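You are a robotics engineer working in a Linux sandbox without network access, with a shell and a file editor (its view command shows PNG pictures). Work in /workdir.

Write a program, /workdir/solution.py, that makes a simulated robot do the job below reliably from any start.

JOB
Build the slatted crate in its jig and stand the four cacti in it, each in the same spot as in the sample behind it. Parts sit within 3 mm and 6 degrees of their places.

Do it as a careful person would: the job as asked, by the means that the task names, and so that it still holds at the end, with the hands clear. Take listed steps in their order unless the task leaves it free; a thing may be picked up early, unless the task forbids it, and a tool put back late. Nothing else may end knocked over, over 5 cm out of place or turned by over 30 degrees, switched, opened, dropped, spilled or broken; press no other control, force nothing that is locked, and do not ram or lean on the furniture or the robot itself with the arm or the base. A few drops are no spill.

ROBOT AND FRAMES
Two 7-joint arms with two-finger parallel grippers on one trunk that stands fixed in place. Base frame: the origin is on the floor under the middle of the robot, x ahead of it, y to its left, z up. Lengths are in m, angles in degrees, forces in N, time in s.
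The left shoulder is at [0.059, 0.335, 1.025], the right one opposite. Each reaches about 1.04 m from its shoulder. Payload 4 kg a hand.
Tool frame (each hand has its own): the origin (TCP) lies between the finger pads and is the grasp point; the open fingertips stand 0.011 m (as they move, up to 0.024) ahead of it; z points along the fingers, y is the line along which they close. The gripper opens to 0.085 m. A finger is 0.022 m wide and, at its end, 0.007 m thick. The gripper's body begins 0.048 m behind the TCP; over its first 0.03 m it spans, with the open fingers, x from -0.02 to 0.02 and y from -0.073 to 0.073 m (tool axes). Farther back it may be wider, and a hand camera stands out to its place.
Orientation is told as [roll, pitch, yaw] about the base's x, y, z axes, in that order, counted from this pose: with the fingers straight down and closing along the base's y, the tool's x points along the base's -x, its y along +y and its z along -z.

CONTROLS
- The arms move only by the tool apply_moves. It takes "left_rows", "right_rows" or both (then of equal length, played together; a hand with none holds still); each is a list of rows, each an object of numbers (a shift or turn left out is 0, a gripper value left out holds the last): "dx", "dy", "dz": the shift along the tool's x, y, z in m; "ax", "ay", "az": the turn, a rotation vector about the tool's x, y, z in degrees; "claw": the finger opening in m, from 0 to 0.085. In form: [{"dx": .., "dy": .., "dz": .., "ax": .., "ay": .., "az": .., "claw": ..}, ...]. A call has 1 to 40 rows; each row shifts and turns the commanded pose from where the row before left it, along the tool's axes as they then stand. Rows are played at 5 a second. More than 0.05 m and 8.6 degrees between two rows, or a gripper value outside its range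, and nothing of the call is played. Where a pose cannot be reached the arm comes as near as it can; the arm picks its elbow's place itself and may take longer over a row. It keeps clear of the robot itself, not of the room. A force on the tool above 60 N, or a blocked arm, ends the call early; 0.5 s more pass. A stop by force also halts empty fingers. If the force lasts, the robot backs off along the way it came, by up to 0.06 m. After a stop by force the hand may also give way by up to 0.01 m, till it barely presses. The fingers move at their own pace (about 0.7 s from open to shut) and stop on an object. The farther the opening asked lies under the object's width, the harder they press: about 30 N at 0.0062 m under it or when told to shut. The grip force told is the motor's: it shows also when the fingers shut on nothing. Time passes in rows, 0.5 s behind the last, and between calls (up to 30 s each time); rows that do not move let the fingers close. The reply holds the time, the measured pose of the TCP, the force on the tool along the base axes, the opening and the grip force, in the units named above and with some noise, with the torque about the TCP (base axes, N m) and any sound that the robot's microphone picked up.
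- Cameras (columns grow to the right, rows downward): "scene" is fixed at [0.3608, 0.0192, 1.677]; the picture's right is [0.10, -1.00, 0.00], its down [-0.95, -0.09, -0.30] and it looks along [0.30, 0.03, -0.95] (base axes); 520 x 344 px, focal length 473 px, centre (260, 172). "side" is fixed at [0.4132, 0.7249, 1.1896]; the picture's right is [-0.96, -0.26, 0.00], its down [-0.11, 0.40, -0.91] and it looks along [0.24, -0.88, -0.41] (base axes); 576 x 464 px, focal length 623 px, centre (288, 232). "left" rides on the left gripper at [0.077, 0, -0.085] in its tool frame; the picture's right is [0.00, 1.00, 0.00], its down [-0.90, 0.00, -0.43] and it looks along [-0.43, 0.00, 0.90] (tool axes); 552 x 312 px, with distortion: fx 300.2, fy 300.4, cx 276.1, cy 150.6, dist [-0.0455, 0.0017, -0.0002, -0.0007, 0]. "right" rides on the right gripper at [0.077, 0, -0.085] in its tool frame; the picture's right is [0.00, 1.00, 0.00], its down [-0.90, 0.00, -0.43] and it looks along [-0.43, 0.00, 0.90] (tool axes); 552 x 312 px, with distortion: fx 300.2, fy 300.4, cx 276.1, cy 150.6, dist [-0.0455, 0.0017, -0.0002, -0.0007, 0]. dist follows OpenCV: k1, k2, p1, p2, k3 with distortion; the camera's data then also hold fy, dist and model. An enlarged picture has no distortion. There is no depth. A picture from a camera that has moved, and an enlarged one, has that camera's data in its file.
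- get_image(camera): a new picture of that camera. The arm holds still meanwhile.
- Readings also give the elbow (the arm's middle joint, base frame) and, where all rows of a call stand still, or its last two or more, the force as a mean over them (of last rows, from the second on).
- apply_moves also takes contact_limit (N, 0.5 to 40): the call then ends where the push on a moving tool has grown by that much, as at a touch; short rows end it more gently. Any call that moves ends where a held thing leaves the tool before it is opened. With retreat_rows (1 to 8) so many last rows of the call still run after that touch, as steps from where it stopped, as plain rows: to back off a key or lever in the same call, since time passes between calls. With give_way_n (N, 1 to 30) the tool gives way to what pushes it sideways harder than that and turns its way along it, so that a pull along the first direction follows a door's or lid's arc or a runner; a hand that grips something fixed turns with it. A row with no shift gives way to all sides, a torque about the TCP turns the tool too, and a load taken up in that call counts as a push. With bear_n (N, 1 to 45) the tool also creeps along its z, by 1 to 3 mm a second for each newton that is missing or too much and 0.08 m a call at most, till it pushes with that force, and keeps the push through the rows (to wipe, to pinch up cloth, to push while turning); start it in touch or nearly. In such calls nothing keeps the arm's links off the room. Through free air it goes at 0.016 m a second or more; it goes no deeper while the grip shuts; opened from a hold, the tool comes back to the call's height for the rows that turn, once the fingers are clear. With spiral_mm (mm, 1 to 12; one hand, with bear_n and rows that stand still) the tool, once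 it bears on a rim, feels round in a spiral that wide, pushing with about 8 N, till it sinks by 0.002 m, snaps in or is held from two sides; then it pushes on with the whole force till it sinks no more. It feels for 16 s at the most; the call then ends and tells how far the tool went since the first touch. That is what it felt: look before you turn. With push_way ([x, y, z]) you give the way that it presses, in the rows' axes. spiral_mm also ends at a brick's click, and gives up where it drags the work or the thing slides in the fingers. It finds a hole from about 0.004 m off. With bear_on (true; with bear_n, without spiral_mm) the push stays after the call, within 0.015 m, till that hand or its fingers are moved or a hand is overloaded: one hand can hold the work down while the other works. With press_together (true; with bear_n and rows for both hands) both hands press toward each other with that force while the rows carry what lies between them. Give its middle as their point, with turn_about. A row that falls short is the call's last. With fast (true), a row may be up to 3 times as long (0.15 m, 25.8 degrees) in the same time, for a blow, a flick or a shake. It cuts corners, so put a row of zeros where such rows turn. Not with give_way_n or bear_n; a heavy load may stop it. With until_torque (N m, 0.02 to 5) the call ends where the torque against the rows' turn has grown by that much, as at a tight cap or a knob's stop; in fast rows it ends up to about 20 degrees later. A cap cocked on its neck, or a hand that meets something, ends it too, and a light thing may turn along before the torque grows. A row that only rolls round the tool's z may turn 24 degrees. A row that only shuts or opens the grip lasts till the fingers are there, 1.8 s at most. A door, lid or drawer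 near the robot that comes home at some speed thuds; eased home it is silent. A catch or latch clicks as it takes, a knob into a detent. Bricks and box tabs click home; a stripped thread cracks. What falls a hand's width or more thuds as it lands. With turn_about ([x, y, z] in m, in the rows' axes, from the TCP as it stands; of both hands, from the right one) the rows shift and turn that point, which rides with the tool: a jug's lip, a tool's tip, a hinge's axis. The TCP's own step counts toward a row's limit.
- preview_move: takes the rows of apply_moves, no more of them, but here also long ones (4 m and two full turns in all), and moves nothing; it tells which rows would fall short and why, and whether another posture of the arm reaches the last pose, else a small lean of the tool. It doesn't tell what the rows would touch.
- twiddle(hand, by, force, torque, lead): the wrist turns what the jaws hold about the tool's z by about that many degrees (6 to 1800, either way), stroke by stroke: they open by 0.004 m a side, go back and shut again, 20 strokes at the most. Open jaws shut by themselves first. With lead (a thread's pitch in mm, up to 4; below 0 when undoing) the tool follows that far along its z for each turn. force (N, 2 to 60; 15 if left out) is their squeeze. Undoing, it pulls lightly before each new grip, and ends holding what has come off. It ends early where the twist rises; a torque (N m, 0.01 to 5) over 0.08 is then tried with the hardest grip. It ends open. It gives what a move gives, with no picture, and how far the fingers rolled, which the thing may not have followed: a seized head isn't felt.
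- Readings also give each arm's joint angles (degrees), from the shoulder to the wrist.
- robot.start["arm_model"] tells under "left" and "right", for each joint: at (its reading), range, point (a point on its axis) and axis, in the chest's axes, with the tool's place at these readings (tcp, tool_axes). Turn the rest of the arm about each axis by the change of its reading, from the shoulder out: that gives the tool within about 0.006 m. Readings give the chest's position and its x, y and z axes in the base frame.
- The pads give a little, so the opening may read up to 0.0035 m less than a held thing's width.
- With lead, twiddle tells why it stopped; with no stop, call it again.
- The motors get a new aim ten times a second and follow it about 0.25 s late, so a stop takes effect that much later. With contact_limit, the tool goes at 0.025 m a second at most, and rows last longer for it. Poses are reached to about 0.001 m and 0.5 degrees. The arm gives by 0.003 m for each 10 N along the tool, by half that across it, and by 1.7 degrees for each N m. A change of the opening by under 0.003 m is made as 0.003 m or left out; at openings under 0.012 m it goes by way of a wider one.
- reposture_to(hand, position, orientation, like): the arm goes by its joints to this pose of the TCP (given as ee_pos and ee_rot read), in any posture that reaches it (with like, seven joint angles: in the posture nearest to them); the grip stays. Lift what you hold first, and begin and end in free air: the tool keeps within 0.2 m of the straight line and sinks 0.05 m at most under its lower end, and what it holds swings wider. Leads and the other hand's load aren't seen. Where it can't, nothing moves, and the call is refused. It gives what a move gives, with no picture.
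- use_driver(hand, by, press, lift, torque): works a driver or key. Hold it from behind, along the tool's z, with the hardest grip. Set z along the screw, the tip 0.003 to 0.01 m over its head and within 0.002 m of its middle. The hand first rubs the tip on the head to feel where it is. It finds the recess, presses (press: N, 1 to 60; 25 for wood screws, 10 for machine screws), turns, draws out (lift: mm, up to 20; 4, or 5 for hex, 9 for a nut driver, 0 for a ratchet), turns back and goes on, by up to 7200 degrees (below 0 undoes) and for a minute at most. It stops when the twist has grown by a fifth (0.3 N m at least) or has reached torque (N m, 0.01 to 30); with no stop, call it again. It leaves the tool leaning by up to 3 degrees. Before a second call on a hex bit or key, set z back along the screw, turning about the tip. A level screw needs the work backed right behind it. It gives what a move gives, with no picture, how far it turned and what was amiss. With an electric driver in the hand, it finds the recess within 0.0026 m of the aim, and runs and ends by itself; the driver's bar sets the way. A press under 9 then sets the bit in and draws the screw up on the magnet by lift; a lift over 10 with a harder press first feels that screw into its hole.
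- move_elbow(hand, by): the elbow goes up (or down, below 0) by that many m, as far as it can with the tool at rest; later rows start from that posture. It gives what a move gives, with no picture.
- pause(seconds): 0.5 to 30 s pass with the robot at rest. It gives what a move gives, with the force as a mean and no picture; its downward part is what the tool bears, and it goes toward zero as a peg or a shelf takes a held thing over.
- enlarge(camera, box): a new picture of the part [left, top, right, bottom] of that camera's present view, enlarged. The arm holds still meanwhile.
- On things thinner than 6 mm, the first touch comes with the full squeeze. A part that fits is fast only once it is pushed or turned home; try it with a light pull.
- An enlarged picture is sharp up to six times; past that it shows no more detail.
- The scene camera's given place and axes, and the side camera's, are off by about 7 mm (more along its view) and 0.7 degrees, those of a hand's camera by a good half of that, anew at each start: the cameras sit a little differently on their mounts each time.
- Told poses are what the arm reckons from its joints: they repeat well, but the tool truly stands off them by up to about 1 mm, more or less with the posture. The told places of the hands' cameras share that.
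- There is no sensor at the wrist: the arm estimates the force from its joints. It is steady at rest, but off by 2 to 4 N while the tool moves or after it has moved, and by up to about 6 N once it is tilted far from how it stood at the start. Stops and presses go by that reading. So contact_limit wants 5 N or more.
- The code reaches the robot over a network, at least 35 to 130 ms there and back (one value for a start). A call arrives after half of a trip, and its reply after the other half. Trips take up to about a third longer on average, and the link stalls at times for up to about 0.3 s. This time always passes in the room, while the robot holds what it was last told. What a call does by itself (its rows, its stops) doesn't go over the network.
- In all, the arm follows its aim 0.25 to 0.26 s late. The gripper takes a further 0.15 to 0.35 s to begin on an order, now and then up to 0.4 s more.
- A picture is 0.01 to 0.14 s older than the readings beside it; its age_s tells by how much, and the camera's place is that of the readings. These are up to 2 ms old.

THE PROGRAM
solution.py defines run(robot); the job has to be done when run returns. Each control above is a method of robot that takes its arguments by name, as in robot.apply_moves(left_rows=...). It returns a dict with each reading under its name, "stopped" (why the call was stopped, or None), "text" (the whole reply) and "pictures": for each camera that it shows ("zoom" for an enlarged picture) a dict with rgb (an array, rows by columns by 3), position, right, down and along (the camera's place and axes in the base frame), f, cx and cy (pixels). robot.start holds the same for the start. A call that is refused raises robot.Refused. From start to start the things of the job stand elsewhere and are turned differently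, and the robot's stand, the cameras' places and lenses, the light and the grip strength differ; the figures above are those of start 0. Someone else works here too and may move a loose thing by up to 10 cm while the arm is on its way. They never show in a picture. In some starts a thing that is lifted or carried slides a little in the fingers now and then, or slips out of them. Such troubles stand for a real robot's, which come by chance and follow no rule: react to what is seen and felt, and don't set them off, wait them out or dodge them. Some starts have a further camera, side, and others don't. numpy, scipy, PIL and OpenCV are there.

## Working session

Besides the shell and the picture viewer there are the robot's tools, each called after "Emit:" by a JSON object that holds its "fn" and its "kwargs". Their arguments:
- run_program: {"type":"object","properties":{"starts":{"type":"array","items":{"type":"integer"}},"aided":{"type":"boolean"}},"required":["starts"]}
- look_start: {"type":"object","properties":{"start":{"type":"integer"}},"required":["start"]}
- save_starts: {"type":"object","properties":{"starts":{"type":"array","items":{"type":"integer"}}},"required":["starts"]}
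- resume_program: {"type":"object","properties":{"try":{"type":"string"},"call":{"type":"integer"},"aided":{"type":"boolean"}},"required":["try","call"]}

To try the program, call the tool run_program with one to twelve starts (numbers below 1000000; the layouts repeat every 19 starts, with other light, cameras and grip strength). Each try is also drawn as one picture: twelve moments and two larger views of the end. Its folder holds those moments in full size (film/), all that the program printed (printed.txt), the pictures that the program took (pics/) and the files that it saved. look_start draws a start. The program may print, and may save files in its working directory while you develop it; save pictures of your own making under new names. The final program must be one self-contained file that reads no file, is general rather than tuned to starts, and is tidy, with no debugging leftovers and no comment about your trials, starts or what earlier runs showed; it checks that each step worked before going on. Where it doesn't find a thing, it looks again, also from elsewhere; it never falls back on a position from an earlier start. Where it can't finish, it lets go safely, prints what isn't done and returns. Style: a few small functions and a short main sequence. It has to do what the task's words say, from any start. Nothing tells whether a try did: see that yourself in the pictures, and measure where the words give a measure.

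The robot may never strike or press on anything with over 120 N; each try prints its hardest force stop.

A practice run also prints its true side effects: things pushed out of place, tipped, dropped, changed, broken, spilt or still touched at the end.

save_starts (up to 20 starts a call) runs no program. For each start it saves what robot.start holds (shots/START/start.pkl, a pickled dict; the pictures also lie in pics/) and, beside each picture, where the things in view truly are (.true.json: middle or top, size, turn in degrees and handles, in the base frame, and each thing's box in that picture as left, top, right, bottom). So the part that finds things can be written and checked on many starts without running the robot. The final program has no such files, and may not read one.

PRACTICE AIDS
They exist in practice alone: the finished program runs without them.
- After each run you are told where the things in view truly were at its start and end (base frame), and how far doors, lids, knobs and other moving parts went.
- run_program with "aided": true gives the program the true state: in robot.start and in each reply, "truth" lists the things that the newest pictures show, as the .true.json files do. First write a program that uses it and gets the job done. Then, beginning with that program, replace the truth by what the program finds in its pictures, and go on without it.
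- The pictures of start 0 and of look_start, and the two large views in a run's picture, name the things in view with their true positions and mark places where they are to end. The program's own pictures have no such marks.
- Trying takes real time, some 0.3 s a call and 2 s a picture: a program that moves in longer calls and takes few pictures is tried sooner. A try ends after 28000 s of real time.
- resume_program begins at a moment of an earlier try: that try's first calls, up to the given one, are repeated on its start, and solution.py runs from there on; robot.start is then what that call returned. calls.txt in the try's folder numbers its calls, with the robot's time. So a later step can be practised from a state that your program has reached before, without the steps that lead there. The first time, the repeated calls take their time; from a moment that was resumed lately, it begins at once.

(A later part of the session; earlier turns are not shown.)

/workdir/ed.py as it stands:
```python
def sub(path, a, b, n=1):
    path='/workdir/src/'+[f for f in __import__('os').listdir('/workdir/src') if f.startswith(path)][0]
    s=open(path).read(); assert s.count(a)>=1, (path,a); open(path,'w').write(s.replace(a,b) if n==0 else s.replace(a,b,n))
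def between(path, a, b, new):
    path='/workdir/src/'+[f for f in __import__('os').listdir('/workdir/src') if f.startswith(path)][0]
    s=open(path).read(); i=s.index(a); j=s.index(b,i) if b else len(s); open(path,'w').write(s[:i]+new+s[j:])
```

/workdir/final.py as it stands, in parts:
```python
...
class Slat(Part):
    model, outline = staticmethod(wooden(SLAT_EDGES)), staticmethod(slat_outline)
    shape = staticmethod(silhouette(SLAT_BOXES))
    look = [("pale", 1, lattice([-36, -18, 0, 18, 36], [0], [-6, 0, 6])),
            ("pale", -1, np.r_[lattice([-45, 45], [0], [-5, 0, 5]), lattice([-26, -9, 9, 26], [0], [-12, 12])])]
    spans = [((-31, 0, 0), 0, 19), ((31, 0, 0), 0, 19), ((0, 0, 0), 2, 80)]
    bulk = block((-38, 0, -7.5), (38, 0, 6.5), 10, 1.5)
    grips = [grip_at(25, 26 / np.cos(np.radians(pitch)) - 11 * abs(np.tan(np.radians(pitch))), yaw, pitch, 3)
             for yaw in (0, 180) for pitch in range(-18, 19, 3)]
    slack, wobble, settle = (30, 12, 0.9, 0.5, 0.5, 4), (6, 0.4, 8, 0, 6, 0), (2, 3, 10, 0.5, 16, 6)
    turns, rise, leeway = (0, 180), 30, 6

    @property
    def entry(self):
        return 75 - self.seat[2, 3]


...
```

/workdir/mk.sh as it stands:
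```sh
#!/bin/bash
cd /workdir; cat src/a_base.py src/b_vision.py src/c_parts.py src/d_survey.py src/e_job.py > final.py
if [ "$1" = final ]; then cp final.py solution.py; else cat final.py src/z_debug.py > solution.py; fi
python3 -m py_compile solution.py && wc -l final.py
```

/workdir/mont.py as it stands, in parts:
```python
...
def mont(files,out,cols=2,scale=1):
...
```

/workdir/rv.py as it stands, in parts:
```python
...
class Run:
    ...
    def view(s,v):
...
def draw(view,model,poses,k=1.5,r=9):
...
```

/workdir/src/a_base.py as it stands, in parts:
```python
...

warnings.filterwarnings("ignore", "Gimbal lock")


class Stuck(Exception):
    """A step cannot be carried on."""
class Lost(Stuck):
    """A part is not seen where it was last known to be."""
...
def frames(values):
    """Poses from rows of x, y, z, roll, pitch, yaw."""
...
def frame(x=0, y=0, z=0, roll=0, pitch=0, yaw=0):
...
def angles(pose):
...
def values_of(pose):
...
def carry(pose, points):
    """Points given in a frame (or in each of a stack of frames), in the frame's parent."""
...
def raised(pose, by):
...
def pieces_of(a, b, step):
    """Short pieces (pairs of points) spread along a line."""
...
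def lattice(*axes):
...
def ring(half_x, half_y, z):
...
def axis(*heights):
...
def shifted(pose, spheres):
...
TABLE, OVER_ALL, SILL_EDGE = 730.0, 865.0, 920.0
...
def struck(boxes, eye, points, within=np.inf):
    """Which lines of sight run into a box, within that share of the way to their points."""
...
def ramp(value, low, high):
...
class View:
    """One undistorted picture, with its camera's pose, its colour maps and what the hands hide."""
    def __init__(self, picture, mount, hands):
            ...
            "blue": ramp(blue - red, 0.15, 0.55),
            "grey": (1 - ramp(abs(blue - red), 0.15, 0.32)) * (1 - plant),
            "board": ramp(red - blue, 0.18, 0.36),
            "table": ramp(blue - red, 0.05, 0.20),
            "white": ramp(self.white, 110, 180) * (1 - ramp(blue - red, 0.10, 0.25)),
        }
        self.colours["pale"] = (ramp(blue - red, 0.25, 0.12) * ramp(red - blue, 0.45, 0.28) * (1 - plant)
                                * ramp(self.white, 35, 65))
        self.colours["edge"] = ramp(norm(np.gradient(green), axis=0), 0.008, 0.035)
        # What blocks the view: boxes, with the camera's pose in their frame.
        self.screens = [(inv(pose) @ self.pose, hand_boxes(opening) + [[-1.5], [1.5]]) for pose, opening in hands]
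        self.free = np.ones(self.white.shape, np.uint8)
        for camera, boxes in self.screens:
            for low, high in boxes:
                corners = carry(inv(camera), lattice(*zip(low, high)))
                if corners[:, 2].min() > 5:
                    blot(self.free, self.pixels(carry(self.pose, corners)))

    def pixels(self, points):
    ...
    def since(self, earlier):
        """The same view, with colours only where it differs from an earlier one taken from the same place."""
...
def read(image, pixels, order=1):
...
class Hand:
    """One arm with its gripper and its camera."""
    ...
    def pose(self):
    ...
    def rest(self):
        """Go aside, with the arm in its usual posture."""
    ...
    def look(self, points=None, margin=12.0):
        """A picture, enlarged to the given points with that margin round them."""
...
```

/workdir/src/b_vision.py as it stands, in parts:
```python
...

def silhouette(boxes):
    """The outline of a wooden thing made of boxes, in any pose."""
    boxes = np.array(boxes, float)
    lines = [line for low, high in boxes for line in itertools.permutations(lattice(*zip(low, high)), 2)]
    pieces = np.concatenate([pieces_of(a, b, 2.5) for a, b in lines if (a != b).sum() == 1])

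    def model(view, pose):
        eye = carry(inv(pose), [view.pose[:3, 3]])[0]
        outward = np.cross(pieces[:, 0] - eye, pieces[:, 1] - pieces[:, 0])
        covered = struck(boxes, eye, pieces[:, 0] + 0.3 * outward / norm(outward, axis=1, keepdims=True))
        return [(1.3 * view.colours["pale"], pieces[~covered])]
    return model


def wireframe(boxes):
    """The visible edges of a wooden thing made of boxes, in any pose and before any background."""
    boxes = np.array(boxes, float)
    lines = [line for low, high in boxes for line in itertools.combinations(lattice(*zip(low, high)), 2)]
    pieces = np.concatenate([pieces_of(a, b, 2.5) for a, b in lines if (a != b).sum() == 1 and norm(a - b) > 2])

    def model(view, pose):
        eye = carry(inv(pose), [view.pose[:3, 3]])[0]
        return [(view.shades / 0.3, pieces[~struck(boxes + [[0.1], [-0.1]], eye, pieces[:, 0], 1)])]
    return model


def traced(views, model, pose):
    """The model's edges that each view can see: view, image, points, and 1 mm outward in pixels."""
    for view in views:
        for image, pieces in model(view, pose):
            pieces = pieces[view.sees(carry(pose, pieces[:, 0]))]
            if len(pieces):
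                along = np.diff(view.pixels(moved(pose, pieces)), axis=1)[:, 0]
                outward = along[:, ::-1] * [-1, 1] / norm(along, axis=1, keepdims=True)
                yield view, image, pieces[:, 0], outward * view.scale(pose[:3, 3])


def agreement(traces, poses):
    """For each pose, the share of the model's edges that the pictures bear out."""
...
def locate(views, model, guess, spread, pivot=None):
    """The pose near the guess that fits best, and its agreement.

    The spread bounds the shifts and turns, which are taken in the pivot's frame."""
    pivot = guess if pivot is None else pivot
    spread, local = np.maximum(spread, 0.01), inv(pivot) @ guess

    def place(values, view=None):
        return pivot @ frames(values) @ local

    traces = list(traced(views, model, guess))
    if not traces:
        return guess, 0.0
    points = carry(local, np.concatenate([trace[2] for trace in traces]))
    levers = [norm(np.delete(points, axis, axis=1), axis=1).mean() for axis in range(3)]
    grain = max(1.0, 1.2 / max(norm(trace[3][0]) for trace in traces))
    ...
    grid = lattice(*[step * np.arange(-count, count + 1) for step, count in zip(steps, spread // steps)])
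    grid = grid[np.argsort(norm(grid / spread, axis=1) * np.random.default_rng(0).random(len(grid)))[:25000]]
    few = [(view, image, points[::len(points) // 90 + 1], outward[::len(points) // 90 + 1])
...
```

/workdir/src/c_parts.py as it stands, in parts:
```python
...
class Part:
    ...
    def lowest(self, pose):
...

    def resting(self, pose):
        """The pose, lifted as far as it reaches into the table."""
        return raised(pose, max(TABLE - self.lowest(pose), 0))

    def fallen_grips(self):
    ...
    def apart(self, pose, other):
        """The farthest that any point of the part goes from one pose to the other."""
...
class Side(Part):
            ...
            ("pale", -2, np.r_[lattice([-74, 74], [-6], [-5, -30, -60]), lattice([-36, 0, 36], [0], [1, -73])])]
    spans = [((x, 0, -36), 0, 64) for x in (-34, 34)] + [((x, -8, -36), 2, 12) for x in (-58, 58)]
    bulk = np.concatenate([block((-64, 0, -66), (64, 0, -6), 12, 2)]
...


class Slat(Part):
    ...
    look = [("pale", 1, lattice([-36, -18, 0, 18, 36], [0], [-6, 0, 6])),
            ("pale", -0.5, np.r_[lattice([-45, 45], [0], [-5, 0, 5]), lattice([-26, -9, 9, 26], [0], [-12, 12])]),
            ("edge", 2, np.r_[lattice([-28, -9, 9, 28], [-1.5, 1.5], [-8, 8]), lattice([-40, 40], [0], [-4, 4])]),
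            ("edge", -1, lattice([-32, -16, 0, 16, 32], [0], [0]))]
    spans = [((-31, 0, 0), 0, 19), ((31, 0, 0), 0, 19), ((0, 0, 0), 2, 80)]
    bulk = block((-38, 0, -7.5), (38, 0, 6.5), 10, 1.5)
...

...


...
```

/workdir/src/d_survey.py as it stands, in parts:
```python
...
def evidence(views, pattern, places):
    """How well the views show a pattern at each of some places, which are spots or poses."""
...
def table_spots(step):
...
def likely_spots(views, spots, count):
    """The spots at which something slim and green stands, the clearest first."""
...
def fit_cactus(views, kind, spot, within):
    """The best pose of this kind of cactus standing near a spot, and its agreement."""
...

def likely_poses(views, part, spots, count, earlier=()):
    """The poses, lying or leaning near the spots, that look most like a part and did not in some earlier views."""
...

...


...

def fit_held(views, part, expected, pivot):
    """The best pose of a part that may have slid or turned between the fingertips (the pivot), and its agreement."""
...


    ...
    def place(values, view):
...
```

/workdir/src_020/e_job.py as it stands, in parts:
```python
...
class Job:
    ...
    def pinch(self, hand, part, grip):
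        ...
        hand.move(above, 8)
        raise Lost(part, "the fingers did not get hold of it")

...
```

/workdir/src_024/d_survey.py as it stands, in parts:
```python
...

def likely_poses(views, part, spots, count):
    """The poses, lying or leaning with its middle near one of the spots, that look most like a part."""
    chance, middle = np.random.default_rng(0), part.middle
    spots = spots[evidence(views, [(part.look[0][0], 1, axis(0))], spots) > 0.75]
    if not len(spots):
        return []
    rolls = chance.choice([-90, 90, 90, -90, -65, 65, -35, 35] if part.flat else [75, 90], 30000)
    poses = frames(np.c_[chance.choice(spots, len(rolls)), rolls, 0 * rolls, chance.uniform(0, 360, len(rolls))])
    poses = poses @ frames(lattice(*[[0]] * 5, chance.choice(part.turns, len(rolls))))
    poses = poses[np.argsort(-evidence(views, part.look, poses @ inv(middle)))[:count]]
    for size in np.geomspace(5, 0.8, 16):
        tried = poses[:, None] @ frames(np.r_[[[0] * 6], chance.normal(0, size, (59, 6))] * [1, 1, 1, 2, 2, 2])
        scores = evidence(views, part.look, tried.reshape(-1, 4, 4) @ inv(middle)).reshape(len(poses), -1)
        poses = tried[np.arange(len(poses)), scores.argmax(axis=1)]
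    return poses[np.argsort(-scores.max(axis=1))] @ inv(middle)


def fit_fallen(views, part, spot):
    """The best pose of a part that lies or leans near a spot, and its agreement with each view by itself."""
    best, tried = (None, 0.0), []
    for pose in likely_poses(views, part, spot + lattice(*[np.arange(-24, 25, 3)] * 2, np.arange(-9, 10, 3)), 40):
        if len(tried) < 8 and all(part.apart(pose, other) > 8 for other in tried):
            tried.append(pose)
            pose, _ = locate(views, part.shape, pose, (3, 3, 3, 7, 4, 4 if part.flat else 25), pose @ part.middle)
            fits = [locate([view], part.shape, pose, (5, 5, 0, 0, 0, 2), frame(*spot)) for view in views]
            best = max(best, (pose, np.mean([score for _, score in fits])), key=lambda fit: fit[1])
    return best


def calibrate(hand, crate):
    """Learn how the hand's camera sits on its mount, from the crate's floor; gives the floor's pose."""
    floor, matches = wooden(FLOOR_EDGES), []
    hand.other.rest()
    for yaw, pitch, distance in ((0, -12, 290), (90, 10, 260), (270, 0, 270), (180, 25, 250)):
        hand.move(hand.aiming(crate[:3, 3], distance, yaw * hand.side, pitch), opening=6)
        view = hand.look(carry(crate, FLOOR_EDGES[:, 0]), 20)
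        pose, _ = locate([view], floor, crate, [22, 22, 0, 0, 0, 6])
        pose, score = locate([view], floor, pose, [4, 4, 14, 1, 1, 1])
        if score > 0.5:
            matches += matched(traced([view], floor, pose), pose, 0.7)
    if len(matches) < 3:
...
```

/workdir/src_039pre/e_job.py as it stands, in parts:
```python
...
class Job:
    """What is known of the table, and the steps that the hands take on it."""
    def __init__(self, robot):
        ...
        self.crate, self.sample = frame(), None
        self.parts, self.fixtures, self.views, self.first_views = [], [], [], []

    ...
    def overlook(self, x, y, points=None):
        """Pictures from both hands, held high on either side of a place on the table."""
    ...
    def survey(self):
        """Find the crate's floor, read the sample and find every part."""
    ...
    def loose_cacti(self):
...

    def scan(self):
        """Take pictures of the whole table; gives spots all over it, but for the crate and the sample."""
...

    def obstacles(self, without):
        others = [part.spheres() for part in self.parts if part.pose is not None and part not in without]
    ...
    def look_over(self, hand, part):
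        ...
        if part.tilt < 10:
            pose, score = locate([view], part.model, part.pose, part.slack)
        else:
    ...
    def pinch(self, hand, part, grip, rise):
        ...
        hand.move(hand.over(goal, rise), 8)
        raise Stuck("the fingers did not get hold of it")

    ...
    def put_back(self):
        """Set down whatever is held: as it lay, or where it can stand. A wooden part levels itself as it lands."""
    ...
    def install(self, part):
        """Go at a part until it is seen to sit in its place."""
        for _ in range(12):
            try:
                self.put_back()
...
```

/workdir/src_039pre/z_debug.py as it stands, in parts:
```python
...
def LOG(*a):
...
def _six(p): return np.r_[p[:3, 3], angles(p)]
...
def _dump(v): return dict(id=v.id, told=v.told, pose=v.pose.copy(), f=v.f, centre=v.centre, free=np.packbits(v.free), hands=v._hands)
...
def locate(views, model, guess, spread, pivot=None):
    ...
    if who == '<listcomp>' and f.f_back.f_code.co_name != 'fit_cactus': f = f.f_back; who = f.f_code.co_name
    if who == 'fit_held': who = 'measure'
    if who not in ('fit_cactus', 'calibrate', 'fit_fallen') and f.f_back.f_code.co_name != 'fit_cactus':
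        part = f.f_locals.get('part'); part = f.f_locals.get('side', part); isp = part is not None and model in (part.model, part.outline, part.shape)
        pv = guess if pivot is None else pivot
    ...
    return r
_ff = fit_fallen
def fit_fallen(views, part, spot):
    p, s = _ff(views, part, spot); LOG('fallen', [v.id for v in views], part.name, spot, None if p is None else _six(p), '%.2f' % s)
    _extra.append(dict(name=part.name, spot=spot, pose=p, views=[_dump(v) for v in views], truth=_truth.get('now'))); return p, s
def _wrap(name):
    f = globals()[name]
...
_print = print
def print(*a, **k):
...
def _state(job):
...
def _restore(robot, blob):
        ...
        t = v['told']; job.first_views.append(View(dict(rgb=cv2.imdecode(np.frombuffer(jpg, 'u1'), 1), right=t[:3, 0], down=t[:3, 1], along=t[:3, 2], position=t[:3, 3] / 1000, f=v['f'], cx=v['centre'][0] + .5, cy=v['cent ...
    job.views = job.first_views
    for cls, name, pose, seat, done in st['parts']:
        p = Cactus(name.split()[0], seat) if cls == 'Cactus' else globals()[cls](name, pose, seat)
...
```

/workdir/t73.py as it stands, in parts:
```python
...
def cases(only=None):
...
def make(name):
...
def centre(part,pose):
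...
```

View /workdir/v/a.png

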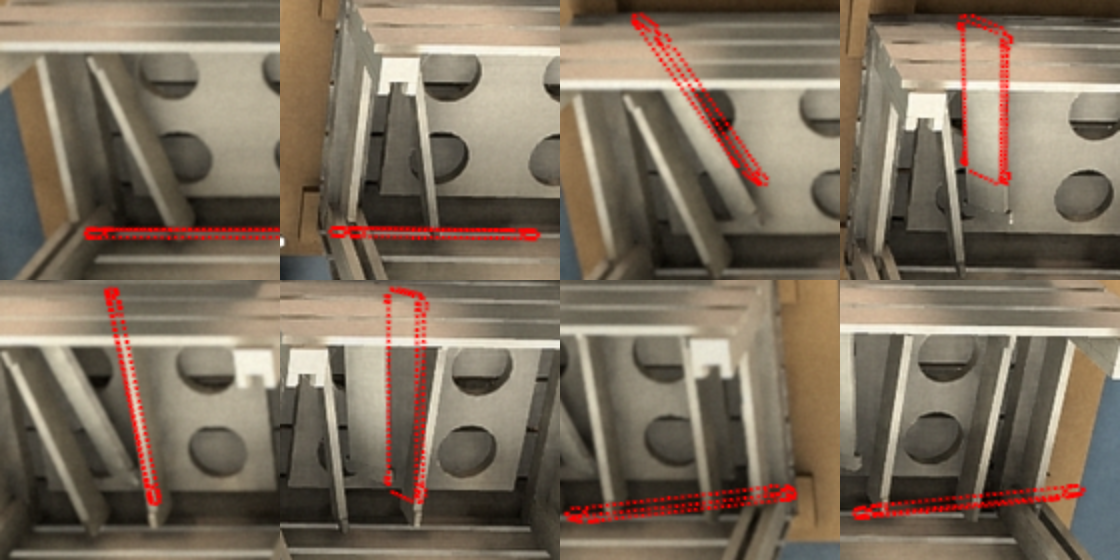

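```bash
cd /workdir && python3 - <<'E'
from ed import *
between('b','def silhouette(boxes):','def traced(views','''def wireframe(boxes):
    """The visible edges of a wooden thing made of boxes, in any pose; those of its outline count twice."""
    boxes = np.array(boxes, float)
    lines = [line for low, high in boxes for line in itertools.permutations(lattice(*zip(low, high)), 2)]
    pieces = np.concatenate([pieces_of(a, b, 2.5) for a, b in lines if (a != b).sum() == 1 and norm(a - b) > 2])
    forward = (pieces[:, 1] > pieces[:, 0]).any(axis=1)

    def model(view, pose):
        eye = carry(inv(pose), [view.pose[:3, 3]])[0]
        outward = np.cross(pieces[:, 0] - eye, pieces[:, 1] - pieces[:, 0])
        inner = struck(boxes, eye, pieces[:, 0] + 0.3 * outward / norm(outward, axis=1, keepdims=True))
        covered = struck(boxes + [[0.1], [-0.1]], eye, pieces[:, 0], 1)
        return [(1.3 * view.colours["pale"], pieces[~inner]), (view.shades / 0.45, pieces[forward & ~covered])]
    return model


''')
sub('a','''        self.colours["edge"] = ramp(norm(np.gradient(green), axis=0), 0.008, 0.035)
''','')
sub('c','''            ("pale", -0.5, np.r_[lattice([-45, 45], [0], [-5, 0, 5]), lattice([-26, -9, 9, 26], [0], [-12, 12])]),
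            ("edge", 2, np.r_[lattice([-28, -9, 9, 28], [-1.5, 1.5], [-8, 8]), lattice([-40, 40], [0], [-4, 4])]),
            ("edge", -1, lattice([-32, -16, 0, 16, 32], [0], [0]))]''','''            ("pale", -1, np.r_[lattice([-45, 45], [0], [-5, 0, 5]), lattice([-26, -9, 9, 26], [0], [-12, 12])])]''')
E
cat > t75.py <<'E'
from t73 import *
def low(r,v):
    t=v['told']; rgb=np.array(Image.open(r.Z[v['id']]).convert('RGB')); k=300/v['f']
    rgb=cv2.resize(rgb,None,fx=k,fy=k,interpolation=cv2.INTER_AREA)
    return View(dict(rgb=rgb,right=t[:3,0],down=t[:3,1],along=t[:3,2],position=t[:3,3]/1000,f=300,cx=(v['centre'][0]+.5)*k,cy=(v['centre'][1]+.5)*k),inv(t)@v['pose'],v['hands'])
ims=[]
for tag,name,r,vs,bs,t in cases(['040']):
    part=make(name); c=1000*np.array(t['centre']); t0=time.time()
    views=[low(r,v).since(low(r,b)) for v,b in zip(vs,bs)]
    spots=lattice(np.arange(600,760,4),np.arange(-90,110,4),np.arange(732,825,6))
    P=likely_poses(views,part,spots,80); print(tag,t['tilt'],t['yaw'],len(P),'%.0fs'%(time.time()-t0))
    for p in P[:3]:
        part.pose=p; print('   ',np.round(centre(part,p)-c),'tilt %.0f yaw %.0f'%(part.tilt,angles(p)[2]),evidence(views,part.look,p[None]))
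    for v in views:
        v.rgb=np.dstack([v.colours[part.look[0][0]]*255]*3); im=draw(v,part.shape,P[:1],2.5,3); ims.append(im[50:330,200:480])
mont(ims,'v/a.png',5,1)
E
python3 t75.py
```

```text
040:33/0 0 -77 80 1s
    [  8.   2. -27.] tilt 102 yaw -177 [0.57]
    [ 14.  12. -16.] tilt 57 yaw 14 [0.55]
    [ 14.  12. -17.] tilt 58 yaw 13 [0.55]
040:33/1 53 -63.0 80 1s
    [6. 8. 6.] tilt 87 yaw 14 [0.55]
    [6. 8. 6.] tilt 86 yaw -168 [0.55]
    [6. 8. 6.] tilt 93 yaw 13 [0.54]
040:33/2 0 -90.0 80 1s
    [14. -2. -9.] tilt 83 yaw -178 [0.58]
    [13. -2. -8.] tilt 85 yaw -178 [0.58]
    [13. -1. -8.] tilt 79 yaw 2 [0.58]
040:33/3 2 -90.0 80 1s
    [ 19.  -9. -26.] tilt 76 yaw 180 [0.55]
    [ 19.  -9. -26.] tilt 78 yaw -180 [0.55]
    [ 20.  -9. -28.] tilt 103 yaw 0 [0.55]
040:33/4 92 -62.0 80 1s
    [1. 4. 7.] tilt 75 yaw -63 [0.73]
    [5. 3. 4.] tilt 90 yaw -56 [0.73]
    [5. 7. 4.] tilt 90 yaw 121 [0.73]
(1400, 560) [(280, 280), (280, 280), (280, 280), (280, 280), (280, 280), (280, 280)]
```

View /workdir/v/a.png

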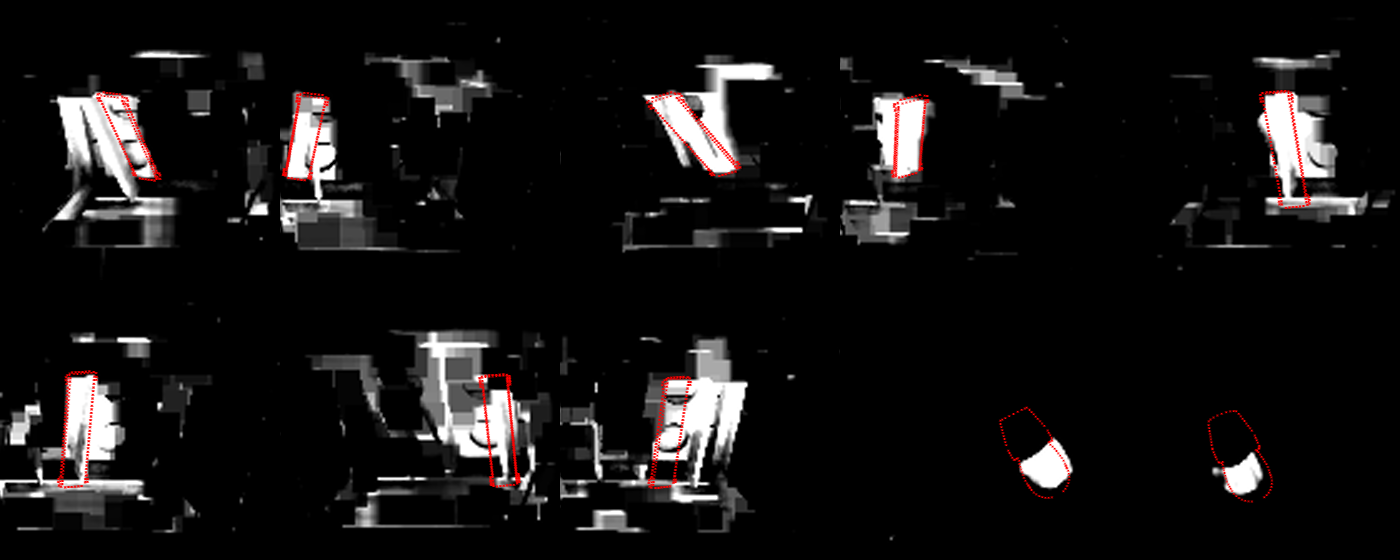

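```bash
cd /workdir && cat > t76.py <<'E'
from t73 import *
def low(r,v):
    t=v['told']; rgb=np.array(Image.open(r.Z[v['id']]).convert('RGB')); k=300/v['f']
    rgb=cv2.resize(rgb,None,fx=k,fy=k,interpolation=cv2.INTER_AREA)
    return View(dict(rgb=rgb,right=t[:3,0],down=t[:3,1],along=t[:3,2],position=t[:3,3]/1000,f=300,cx=(v['centre'][0]+.5)*k,cy=(v['centre'][1]+.5)*k),inv(t)@v['pose'],v['hands'])
def fit_upright(views, part, guess):
    middle = values_of(guess @ part.middle) * [1, 1, 1, 0, 0, 1]
    fits=[]
    for turn in (0,180)[:3-len(part.turns)]:
        pose = raised(part.resting(raised(frames(middle) @ frame(yaw=turn) @ inv(part.middle), -12)),12)
        pose, _ = locate(views, part.model, pose, (20, 14, 16, 0, 0, 7))
        pose, _ = locate(views, part.model, pose, (20, 2, 3, 0, 0, 3))
        s=[locate([v], part.model, pose, (5, 2, 0, 0, 0, 2))[1] for v in views]
        fits.append((pose,np.mean(s),s))
    return max(fits,key=lambda f:f[1])
for tag,name,r,vs,bs,t in cases(sys.argv[1:]):
    if 'cactus' in name: continue
    part=make(name); c=1000*np.array(t['centre']); t0=time.time()
    lo=[low(r,v).since(low(r,b)) for v,b in zip(vs,bs)] if bs else [low(r,v) for v in vs]
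    spots=c*[1,1,0]+lattice(np.arange(-20,21,4),np.arange(-20,21,4),np.arange(732,800,6))
    g=likely_poses(lo,part,spots,80)[0]; views=[r.view(v) for v in vs]
    p,s,ss=fit_upright(views,part,g); part.pose=g
    print('%-10s %-5s true %3.0f coarse %s %3.0f upright %s yaw %4.0f/%4.0f %.2f'%(tag,name[:5],t['tilt'],np.round(centre(part,g)-c),part.tilt,np.round(centre(part,p)-c),angles(p)[2],t['yaw'],s),np.round(ss,2),'%.0fs'%(time.time()-t0),flush=True)
E
python3 t76.py
```

```text
023:3/4    side  true  37 coarse [-0. -3. -3.]  48 upright [ 17. -16.  19.] yaw   89/ -90 0.51 [0.4  0.62] 3s
023:3/5    side  true  90 coarse [-6. -2.  7.]  81 upright [ 15. -21.  27.] yaw   97/ -89 0.29 [0.27 0.3 ] 3s
023:3/6    end s true  95 coarse [-0. -3. -1.] 100 upright [-12.  -1.  14.] yaw -136/-180 0.49 [0.49 0.49] 1s
023:3/7    end s true   0 coarse [10. 11. 16.]  35 upright [-3. -2.  2.] yaw   -3/ -92 0.96 [0.98 0.94] 1s
023:3/8    end s true  90 coarse [-1. -4.  5.]  80 upright [ -5. -15.   0.] yaw  179/  95 0.86 [0.9  0.82] 1s
023:3/9    end s true 112 coarse [-3. -2.  6.]  87 upright [  5. -13.  -2.] yaw   -1/  90 0.82 [0.83 0.82] 1s
023:3/10   end s true  90 coarse [-19.  -7.  70.]  84 upright [-24.   1.  81.] yaw   -1/ -65 0.42 [0.62 0.22] 1s
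023:3/11   end s true  68 coarse [-1. -9.  9.] 107 upright [ 11. -20.  -3.] yaw  179/ -90 0.84 [0.84 0.83] 1s
024:1/0    side  true  67 coarse [ 7. -2. -7.]  71 upright [-12.  -6.   3.] yaw  -39/ -39 0.32 [0.2  0.45] 3sTraceback (most recent call last):
  File "/workdir/t76.py", line 21, in <module>
    g=likely_poses(lo,part,spots,80)[0]; views=[r.view(v) for v in vs]
      ~~~~~~~~~~~~~~~~~~~~~~~~~~~~~~^^^
IndexError: list index out of range
```

```bash
cd /workdir && grep "fallen \[" runs/024_start16/log.txt runs/025_start16/log.txt; python3 - <<'E'
from t73 import *
for tag,name,r,vs,bs,t in cases(['024:16']):
    print(t); views=[r.view(v) for v in vs]; print([v.pixels(1000*np.array([t['centre']])) for v in views])
    mont([v.rgb.astype('u1') for v in views]+[np.dstack([255*v.colours['pale']]*3).astype('u1') for v in views],'v/a.png',2,1)
E
```

```text
runs/024_start16/log.txt:  340 fallen [233, 234] side [532.5 433.9 785.7] [509.1 440.2 799.9 -41.5 -11.1  92.8] 0.63
runs/025_start16/log.txt:  339 fallen [233, 234] side [743.   55.2 756.1] [787.6  53.5 782.  -47.1   4.6 -83.2] 0.80
{'name': 'slatted crate side', 'centre': [0.754, 0.051, 0.769], 'size': [0.132, 0.016, 0.068], 'yaw': -84.0, 'tilt': 46, 'foot_top_z': [0.736, 0.802]}
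[array([[-275.56,  463.06]]), array([[-144.04,  462.44]])]
(1104, 630) [(552, 315), (552, 315), (552, 315), (552, 315)]
```

```bash
cd /workdir && python3 - <<'E'
from ed import *
between('d','def likely_poses(','def fit_held(','''def likely_poses(views, part, spots, count):
    """The poses near the spots, standing, leaning or lying, that look most like a part."""
    def likeness(middles):
        return evidence(views, part.look, middles.reshape(-1, 4, 4) @ inv(part.middle)).reshape(middles.shape[:-2])

    spots = spots[evidence(views, [(part.look[0][0], 1, axis(0))], spots) > 0.75]
    if not len(spots):
        return []
    rolls = CHANCE.choice([-90, -90, -65, -35, 0, 35, 65, 90, 90] if part.flat else [5, 30, 55, 75, 90, 90], 30000)
    poses = frames(np.c_[CHANCE.choice(spots, len(rolls)), rolls, 0 * rolls, CHANCE.uniform(0, 360, len(rolls))])
    poses = poses @ frames(lattice(*[[0]] * 5, CHANCE.choice(part.turns, len(rolls))))
    poses = poses[np.argsort(-likeness(poses))[:count]]
    for size in np.geomspace(5, 0.8, 16):
        tried = poses[:, None] @ frames(np.r_[[[0] * 6], CHANCE.normal(0, size, (59, 6))] * [1, 1, 1, 2, 2, 2])
        scores = likeness(tried)
        poses = tried[np.arange(len(poses)), scores.argmax(axis=1)]
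    scores = scores.max(axis=1)
    return list(poses[np.argsort(-scores)[:(scores > 0.3).sum()]] @ inv(part.middle))


def fit_standing(views, part, guess):
    """The best pose of a wooden part that stands upright near a guess, and its agreement with each view by itself."""
    best, middle = (None, 0.0), frames(values_of(guess @ part.middle) * [1, 1, 1, 0, 0, 1])
    for turn in (0, 180):
        pose = part.resting(middle @ frame(yaw=turn) @ inv(part.middle), TABLE + 12)
        for spread in ((20, 14, 16, 0, 0, 7), (20, 2, 3, 0, 3, 3)):
            pose, _ = locate(views, part.model, pose, spread)
        score = np.mean([part.standing(view, pose, (5, 2, 0, 0, 0, 2))[1] for view in views])
        best = max(best, (pose, score), key=lambda fit: fit[1])
    return best


def fit_lying(views, part, guess):
    """The best pose of a part that lies or leans near a guess, and its agreement with each view by itself."""
    spot, best, tried = (guess @ part.middle)[:3, 3], (None, 0.0), []
    spots = spot + lattice(*[np.arange(-24, 25, 3)] * 2, np.arange(-12, 13, 3))
    for pose in [guess] + likely_poses(views, part, spots, 40):
        if len(tried) < 8 and all(part.apart(pose, other) > 8 for other in tried):
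            tried.append(pose)
            pose, _ = locate(views, part.shape, pose, (3, 3, 3, 7, 4, 4 if part.flat else 25), pose @ part.middle)
            fits = [locate([view], part.shape, pose, (5, 5, 0, 0, 0, 2), frame(*spot)) for view in views]
            best = max(best, (pose, np.mean([score for _, score in fits])), key=lambda fit: fit[1])
    return best


''')
sub('a','''warnings.filterwarnings("ignore", "Gimbal lock")
''','''warnings.filterwarnings("ignore", "Gimbal lock")
CHANCE = np.random.default_rng(0)
''')
sub('b','np.random.default_rng(0).random(len(grid))','CHANCE.random(len(grid))')
sub('c','''    def resting(self, pose):
        """The pose, lifted as far as it reaches into the table."""
        return raised(pose, max(TABLE - self.lowest(pose), 0))
''','''    def resting(self, pose, ground=TABLE):
        """The pose, lifted as far as it reaches into the ground."""
        return raised(pose, max(ground - self.lowest(pose), 0))

    def standing(self, view, guess, spread):
        """Its upright pose near a guess, and the agreement; the top of a wooden part must also have its colour."""
        pose, score = locate([view], self.model, guess, spread)
        return pose, score * (evidence([view], self.top, pose[None])[0] if self.flat else 1)
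''')
sub('c','''    spans = [((x, 0, -36), 0, 64)''','''    top = [("pale", 1, lattice(np.arange(-60, 61, 10), [0], [-4]))]
    spans = [((x, 0, -36), 0, 64)''')
sub('c','''    spans = [((-31, 0, 0), 0, 19)''','''    top = [("pale", 1, lattice(np.arange(-36, 37, 6), [0], [8]))]
    spans = [((-31, 0, 0), 0, 19)''')
sub('e','''        self.parts, self.fixtures, self.views, self.first_views = [], [], [], []''','''        self.parts, self.fixtures = [], []
        self.views, self.first_views, self.before = [], [], []''')
between('e','    def scan(self):','    def obstacles(','''    def glance(self):
        return self.overlook(640, self.crate[1, 3] - 50)

    def scan(self):
        """Take pictures of the whole table."""
        far = self.overlook(860, self.crate[1, 3] - 50)
        self.views = self.glance() + far

    def spots(self, step, *boxes):
        """Spots all over the table, but for some crates."""
        spots = table_spots(step)
        for box in boxes:
            spots = spots[(np.abs(carry(inv(box), spots)[:, :2]) > [58, 72]).any(axis=1)]
        return spots

    def find_cacti(self):
        """Look over the whole table for the cacti that are not yet in the crate, standing or fallen."""
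        self.scan()
        missing = self.loose_cacti()
        for spot in likely_spots(self.views, self.spots(3, self.sample, self.crate), len(missing) + 4):
            if missing:
                views = self.overlook(*spot[:2], spot + lattice([-8, 8], [-8, 8], [0, 95]))
                fits = [(*fit_cactus(views, cactus.kind, spot, 10), cactus) for cactus in missing]
                pose, score, cactus = max(fits, key=lambda fit: fit[1])
                if score > 0.47:
                    cactus.pose = pose
                    missing.remove(cactus)
        for cactus in missing:
            self.find_fallen(cactus)

    def leads(self, part):
        """Rough poses for a part: where things have changed since work on it began, or else since the survey."""
        for earlier, crates in ((self.before, [self.sample]), (self.first_views, [self.sample, self.crate])):
            spots = (self.spots(4, *crates)[:, None] + axis(*range(2, 90, 6))).reshape(-1, 3)
            yield from likely_poses(list(map(View.since, self.views, earlier)) or self.views, part, spots, 80)

    def find_fallen(self, part):
        """Look for a part that has fallen somewhere; True if it is found."""
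        taken = [(other.pose @ other.middle)[:3, 3] for other in self.parts
                 if other is not part and other.pose is not None and other.name == part.name]
        reach, best, tried = norm(shifted(inv(part.middle), part.bulk)[:, :3], axis=1).max() + 10, (None, 0.4), []
        for guess in self.leads(part):
            spot = (guess @ part.middle)[:3, 3]
            if len(tried) == 5 or best[1] > 0.58:
                break
            if all(norm(spot - other) > 25 for other in tried):
                tried.append(spot)
                views = self.overlook(*spot[:2], spot + ring(reach, reach, 0))
                for fit, least in [(fit_standing, 0.62)] * part.flat + [(fit_lying, 0.4)]:
                    pose, score = fit(views, part, guess)
                    if score > least and all(norm((pose @ part.middle)[:3, 3] - other) > 8 for other in taken):
                        best = max(best, (pose, score), key=lambda fit: fit[1])
                        break
        if best[0] is not None:
            part.pose = part.resting(best[0])
        return best[0] is not None

    def search(self, part):
        """Look for a lost part; a wooden one that has not fallen anywhere is next looked for in its rack."""
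        if isinstance(part, Cactus):
            return self.find_cacti()
        self.scan()
        if not self.find_fallen(part):
            part.pose = part.slot

''')
sub('e','''            pose, score = locate([view], part.model, part.pose, part.slack)''','''            pose, score = part.standing(view, part.pose, part.slack)''')
sub('e','''        raise Stuck("the fingers did not get hold of it")''','''        raise Lost(part, "the fingers did not get hold of it")''')
sub('e','''        """Go at a part until it is seen to sit in its place."""
''','''        """Go at a part until it is seen to sit in its place."""
        self.before = self.glance()
''')
sub('z','''_ff = fit_fallen
def fit_fallen(views, part, spot):
    p, s = _ff(views, part, spot); LOG('fallen', [v.id for v in views], part.name, spot, None if p is None else _six(p), '%.2f' % s)
    _extra.append(dict(name=part.name, spot=spot, pose=p, views=[_dump(v) for v in views], truth=_truth.get('now'))); return p, s
''','''def _near(part, p):
    key = part.name.split()[0] if 'cactus' in part.name else part.name
    c = [x for x in _truth.get('now', []) if key in x['name'] and 'dresser' not in x['name']]
    if not c or p is None: return ''
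    x = min(c, key=lambda x: norm(1000 * np.array(x['centre']) - (p @ part.middle)[:3, 3]))
    return 'mid %s tilt %.0f true %s tilt %s' % ((p @ part.middle)[:3, 3], np.degrees(np.arccos(np.clip(p[2, 2], -1, 1))), 1000 * np.array(x['centre']), x['tilt'])
def _wrapfit(name):
    f = globals()[name]
    def g(views, part, guess):
        p, s = f(views, part, guess); LOG('fallen', name[4:], 'X%d' % len(_extra), part.name, (guess @ part.middle)[:3, 3], _near(part, p), '%.2f' % s)
        _extra.append(dict(name=part.name, how=name, guess=guess, spot=(guess @ part.middle)[:3, 3], pose=p, views=[_dump(v) for v in views], truth=_truth.get('now'))); return p, s
    globals()[name] = g
_wrapfit('fit_standing'); _wrapfit('fit_lying')
_leads = Job.leads
def _leads2(s, part):
    _extra.append(dict(name=part.name, how='leads', scan=[_dump(v) for v in s.views], earlier=[_dump(v) for v in s.before if hasattr(v, 'id')], truth=_truth.get('now'), state=pickle.dumps(_state(s))))
    LOG('leads X%d' % (len(_extra) - 1), [(x['name'][-10:], x['centre'], x['tilt']) for x in _truth.get('now', []) if x['tilt'] > 3 and 'dresser' not in x['name']])
    return _leads(s, part)
Job.leads = _leads2
''')
sub('z','''    if who == 'fit_held': who = 'measure'
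    if who not in ('fit_cactus', 'calibrate', 'fit_fallen')''','''    if who == 'fit_held': who = 'measure'
    if who == 'standing': f = f.f_back; who = f.f_code.co_name if f.f_code.co_name != '<listcomp>' else 'fit_standing'
    if who not in ('fit_cactus', 'calibrate', 'fit_standing', 'fit_lying')''')
sub('z','''    job.views = job.first_views
''','''    job.views = job.first_views; job.before = []
    if job.first_views and job.first_views[0].pose[0, 3] > job.first_views[2].pose[0, 3]: job.first_views = job.first_views[2:] + job.first_views[:2]
''')
E
cat > tests/stress.py <<'E'
_drop = dict(plan=[], left=None)
_lift = Job.lift
def _lift2(s, hand, part, *a):
    _drop['left'] = _drop['plan'].pop(0) if _drop['plan'] and part is _drop['part'] else None
    return _lift(s, hand, part, *a)
Job.lift = _lift2
_play = Hand.play
def _play2(s, rows, **k):
    n = _drop['left']
    if n is None or not s.load or k: return _play(s, rows, **k)
    if n >= len(rows) - 1:
        _drop['left'] = max(n - len(rows) - 2, 0); return _play(s, rows, **k)
    _drop['left'] = None; w = s.opening
    rows = [dict(r) for r in rows[:n + 3]]; rows[n]['claw'] = (w + 8) / 1000
    _play(s, rows, **k); _play(s, [{'dx': 0.0}]); _play(s, [{'claw': 0.0}, {'dx': 0.0}]); LOG('DROPPED at', _six(s.pose))
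    return False
Hand.play = _play2
def _stress(job, seed, share):
    rng = np.random.default_rng(seed); bad = []; out = []
    for part in [p for p in job.parts if not p.done]:
        if isinstance(part, Slat) and any(isinstance(b, Side) or b.seat[1, 3] == part.seat[1, 3] for b in bad): continue
        n = int(rng.integers(6, 46)); _drop.update(plan=[n] if rng.random() < share else [], part=part); tag = len(_drop['plan']); t = _t[0]
        try: job.install(part)
        except Stuck as e: bad.append(part)
        if tag or not part.done: out.append('%s n%d@%d %s' % (part.name.split()[0], n, t, 'ok' if part.done else 'FAIL'))
        if len(bad) > 1: break
    job.put_back()
    for h in job.hands: h.rest()
    _print(out)
def print(*a, **k):
    if 'file' in k: _print(*a, **k)
    else: LOG('PRINT', *a)
def _run(robot):
    if '_STATE' in globals(): job = _restore(robot, _STATE)
    else: job = Job(robot); job.survey()
    _stress(job, int(1e4 * abs(job.hands[0].mount[0, 3])) + SEED, SHARE)
SEED, SHARE = 0, 0.7
E
sed -i 's/for _ in range(12):\n            try:/XX/' src/e_job.py; ./mkt.sh tests/stress.py; cat > t77.py <<'E'
from t73 import *
for tag,name,r,vs,bs,t in cases(sys.argv[1:]):
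    if tag.startswith('024:16') or 'cactus' in name: continue
    from t76b import low
    part=make(name); c=1000*np.array(t['centre']); t0=time.time()
    lo=[low(r,v).since(low(r,b)) for v,b in zip(vs,bs)] if bs else [low(r,v) for v in vs]
    spots=c*[1,1,0]+lattice(np.arange(-20,21,4),np.arange(-20,21,4),np.arange(732,800,6))
    g=likely_poses(lo,part,spots,80)[0]; views=[r.view(v) for v in vs]
    p,s=fit_standing(views,part,g); q,u=fit_lying(views,part,g); part.pose=q
    print('%-10s %-5s true %3.0f standing %s %.2f | lying %s %3.0f %.2f'%(tag,name[:5],t['tilt'],None if p is None else np.round(centre(part,p)-c),s,np.round(centre(part,q)-c),part.tilt,u),'%.0fs'%(time.time()-t0),flush=True)
E
sed -n 1,5p t76.py > t76b.py; python3 t77.py
```

```text
ok
023:3/4    side  true  37 standing [-4.  3. 15.] 0.33 | lying [ 3. -4. -2.]  39 0.82 21s
023:3/5    side  true  90 standing [  2. -21.  26.] 0.25 | lying [-2. -2. -0.]  88 0.80 21s
023:3/6    end s true  95 standing [-12.  -1.  13.] 0.41 | lying [ 0. -4. -4.]  99 0.92 6s
023:3/7    end s true   0 standing [-2. -2.  2.] 0.82 | lying [  7.  -0. -12.]  88 0.62 6s
023:3/8    end s true  90 standing [ -5. -15.   0.] 0.20 | lying [-2. -6. 13.]  89 0.88 6s
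023:3/9    end s true 112 standing [  5. -13.  -2.] 0.17 | lying [-4. -2.  3.] 103 0.89 5s
023:3/10   end s true  90 standing [-23. -10.  74.] 0.33 | lying [-26.  -2.  88.]  64 0.44 7s
023:3/11   end s true  68 standing [  2. -16.   5.] 0.47 | lying [ 0. -7.  7.]  79 0.68 6s
024:1/0    side  true  67 standing [-23.  20.   3.] 0.27 | lying [ 4.  1. -5.]  68 0.94 19s
039:110/0  side  true   0 standing [-48.  21.  -3.] 0.13 | lying [-2. -0. -3.]   9 0.60 19s
040:33/0   end s true   0 standing [-4. -1. -2.] 0.67 | lying [-19. -25.  -4.]  87 0.57 5s
040:33/1   end s true  53 standing [ 2. -1. 21.] 0.42 | lying [27. 12. 14.]  56 0.56 5s
040:33/2   end s true   0 standing [ 3.  1. -2.] 0.75 | lying [19.  6.  2.]  90 0.50 5s
040:33/3   end s true   2 standing [-2.  0. -1.] 0.70 | lying [ -7.  15. -40.]  86 0.48 5s
```

```bash
cd /workdir && python3 - <<'E'
from ed import *
between('d','def fit_standing(','def fit_held(','''def fit_standing(views, part, guess):
    """The best pose of a wooden part that stands upright near a guess, and its agreement with each view by itself."""
    pose = part.resting(frames(values_of(guess @ part.middle) * [1, 1, 1, 0, 0, 1]) @ inv(part.middle), TABLE + 12)
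    for spread in ((20, 14, 16, 0, 0, 7), (20, 2, 3, 0, 3, 3)):
        pose, _ = locate(views, part.model, pose, spread)
    return pose, np.mean([part.standing(view, pose, (5, 2, 0, 0, 0, 2))[1] for view in views])


def fit_fallen(views, part, guess):
    """The best pose of a part that stands, leans or lies near a guess, and its agreement."""
    spot, best, tried = (guess @ part.middle)[:3, 3], (guess, 0.0), []
    spots = spot + lattice(*[np.arange(-24, 25, 3)] * 2, np.arange(-15, 13, 3))
    for pose in [guess] + likely_poses(views, part, spots, 40):
        if len(tried) < 8 and all(part.apart(pose, other) > 8 for other in tried):
            tried.append(pose)
            pose, joint = locate(views, part.shape, pose, (3, 3, 3, 7, 4, 4 if part.flat else 25), pose @ part.middle)
            single = [locate([view], part.shape, pose, (5, 5, 0, 0, 0, 2), frame(*spot))[1] for view in views]
            best = max(best, (pose, np.mean(single + [joint])), key=lambda fit: fit[1])
    fits = [fit_standing(views, part, pose) for pose in (guess, guess @ frame(yaw=180), best[0]) if part.flat]
    return max((fit for fit in fits if fit[1] > 0.58), key=lambda fit: fit[1], default=best)


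''')
between('e','''                for fit, least in [(fit_standing''','''        if best[0] is not None:''','''                pose, score = fit_fallen(views, part, guess)
                if score > best[1] and all(norm((pose @ part.middle)[:3, 3] - other) > 8 for other in taken):
                    best = (pose, score)
''')
sub('z',"_wrapfit('fit_standing'); _wrapfit('fit_lying')","_wrapfit('fit_fallen')")
sub('z',"'fit_standing', 'fit_lying')","'fit_standing', 'fit_fallen')")
s=open('t77.py').read()
s=s[:s.index('    p,s=fit_st')]+'''    q,u=fit_fallen(views,part,g); part.pose=q
    print('%-10s %-5s true %3.0f  %s %3.0f %.2f'%(tag,name[:5],t['tilt'],np.round(centre(part,q)-c),part.tilt,u),'%.0fs'%(time.time()-t0),flush=True)
'''
open('t77.py','w').write(s)
E
python3 t77.py 023:3/6 023:3/7 023:3/8 023:3/9 023:3/11 039 040; ./mkt.sh tests/stress.py
```

```text
023:3/6    end s true  95  [ 0. -4. -4.]  83 0.89 5s
023:3/7    end s true   0  [-2. -2.  2.]   1 0.82 6s
023:3/8    end s true  90  [-2. -2.  4.]  86 0.84 6s
023:3/9    end s true 112  [-4. -2.  2.]  88 0.83 6s
023:3/11   end s true  68  [-2. -6. 10.]  67 0.68 6s
039:110/0  side  true   0  [-44.  -5. -40.]  85 0.44 21s
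040:33/0   end s true   0  [ -4. -26.   2.]   0 0.60 6s
040:33/1   end s true  53  [-13. -23.  24.]  90 0.57 7s
040:33/2   end s true   0  [ 3.  1. -2.]   1 0.75 7s
040:33/3   end s true   2  [-2.  0. -1.]   2 0.70 7s
ok
```

Emit:
{"fn": "run_program", "kwargs": {"starts": [40,41], "aided": true}}

```text
start 40: the program ran to its end; ended at 1622 s after 1018 calls; force stops 0; side effects: none; picture: runs/041_start40/film.png
truly, at the start (base frame, m): slatted crate side middle [0.726, -0.185, 0.769], turned -90.0 degrees; slatted crate side middle [0.774, -0.185, 0.769], turned -90.0 degrees; eared end slat middle [0.626, 0.231, 0.744], turned -90.0 degrees; eared end slat middle [0.626, 0.195, 0.744], turned -90.0 degrees; eared end slat middle [0.626, 0.159, 0.744], turned -90.0 degrees; eared end slat middle [0.74, 0.231, 0.744], turned -90.0 degrees; eared end slat middle [0.74, 0.195, 0.744], turned -90.0 degrees; eared end slat middle [0.74, 0.159, 0.744], turned -90.0 degrees; big potted barrel cactus middle [0.522, -0.072, 0.76], turned -165.0 degrees; big potted cluster cactus middle [0.744, 0.125, 0.77], turned -147.0 degrees; big potted saguaro cactus middle [0.869, -0.12, 0.777], turned -65.0 degrees; big potted column cactus middle [0.623, -0.227, 0.772], turned 62.0 degrees; dresser cornice middle [0.537, 0.4, 0.739], turned -90.0 degrees; dresser shelf middle [0.601, 0.385, 0.748], turned -90.0 degrees; dresser shelf middle [0.659, 0.385, 0.748], turned -90.0 degrees; plate rack middle [0.74, 0.385, 0.787], turned -90.0 degrees
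truly, at the end (base frame, m): slatted crate side middle [0.635, 0.009, 0.773], turned 90.0 degrees; slatted crate side middle [0.723, 0.009, 0.773], turned -90.0 degrees; eared end slat middle [0.679, -0.049, 0.795], turned -90.0 degrees; eared end slat middle [0.679, -0.049, 0.776], turned -90.0 degrees; eared end slat middle [0.679, -0.049, 0.757], turned -90.0 degrees; eared end slat middle [0.704, 0.088, 0.74], turned 96.0 degrees; eared end slat middle [0.679, 0.067, 0.776], turned -90.0 degrees; eared end slat middle [0.679, 0.067, 0.757], turned -90.0 degrees; big potted barrel cactus middle [0.661, 0.033, 0.769], turned 173.0 degrees; big potted cluster cactus middle [0.589, 0.046, 0.745], turned -133.0 degrees; big potted saguaro cactus middle [0.869, -0.12, 0.777], turned -65.0 degrees; big potted column cactus middle [0.695, -0.013, 0.781], turned 36.0 degrees; dresser cornice middle [0.537, 0.4, 0.739], turned -90.0 degrees; dresser shelf middle [0.601, 0.385, 0.748], turned -90.0 degrees; dresser shelf middle [0.659, 0.385, 0.748], turned -90.0 degrees; plate rack middle [0.74, 0.385, 0.787], turned -90.0 degrees
['side n6@220 ok', 'side n40@296 ok', 'end n43@445 ok', 'end n37@564 ok', 'end n24@734 ok', 'end n42@891 ok', 'end n27@1098 FAIL', 'barrel n20@1236 ok', 'column n6@1350 ok', 'cluster n10@1438 FAIL']

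start 41: the program ran to its end; ended at 1500 s after 903 calls; force stops 0; side effects: none; picture: runs/041_start41/film.png
truly, at the start (base frame, m): slatted crate side middle [0.726, -0.135, 0.769], turned -90.0 degrees; slatted crate side middle [0.774, -0.135, 0.769], turned -90.0 degrees; eared end slat middle [0.626, 0.281, 0.744], turned -90.0 degrees; eared end slat middle [0.626, 0.245, 0.744], turned -90.0 degrees; eared end slat middle [0.626, 0.209, 0.744], turned -90.0 degrees; eared end slat middle [0.74, 0.281, 0.744], turned -90.0 degrees; eared end slat middle [0.74, 0.245, 0.744], turned -90.0 degrees; eared end slat middle [0.74, 0.209, 0.744], turned -90.0 degrees; big potted barrel cactus middle [0.529, -0.147, 0.76], turned -141.0 degrees; big potted cluster cactus middle [0.644, -0.049, 0.77], turned -152.0 degrees; big potted saguaro cactus middle [0.528, 0.031, 0.777], turned -56.0 degrees; big potted column cactus middle [0.521, 0.161, 0.772], turned -138.0 degrees; dresser cornice middle [0.537, 0.45, 0.739], turned -90.0 degrees; dresser shelf middle [0.601, 0.435, 0.748], turned -90.0 degrees; dresser shelf middle [0.659, 0.435, 0.748], turned -90.0 degrees; crate floor middle [0.678, 0.06, 0.742], turned -90.0 degrees
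truly, at the end (base frame, m): slatted crate side middle [0.634, 0.06, 0.773], turned 90.0 degrees; slatted crate side middle [0.722, 0.06, 0.773], turned -90.0 degrees; eared end slat middle [0.626, 0.281, 0.744], turned -90.0 degrees; eared end slat middle [0.678, 0.002, 0.776], turned -90.0 degrees; eared end slat middle [0.679, 0.002, 0.757], turned -89.0 degrees; eared end slat middle [0.678, 0.118, 0.795], turned -90.0 degrees; eared end slat middle [0.679, 0.118, 0.776], turned -90.0 degrees; eared end slat middle [0.677, 0.118, 0.757], turned -90.0 degrees; big potted barrel cactus middle [0.66, 0.082, 0.769], turned -137.0 degrees; big potted cluster cactus middle [0.661, 0.037, 0.779], turned -124.0 degrees; big potted saguaro cactus middle [0.695, 0.082, 0.786], turned -29.0 degrees; big potted column cactus middle [0.696, 0.037, 0.781], turned -98.0 degrees; dresser cornice middle [0.537, 0.45, 0.739], turned -90.0 degrees; dresser shelf middle [0.601, 0.435, 0.748], turned -90.0 degrees; dresser shelf middle [0.659, 0.435, 0.748], turned -90.0 degrees; plate rack middle [0.74, 0.435, 0.787], turned -90.0 degrees
['side n9@219 ok', 'side n32@292 ok', 'end n9@589 ok', 'end n35@787 FAIL', 'end n37@883 ok', 'end n18@1004 ok', 'column n14@1188 ok', 'saguaro n42@1361 ok']
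```

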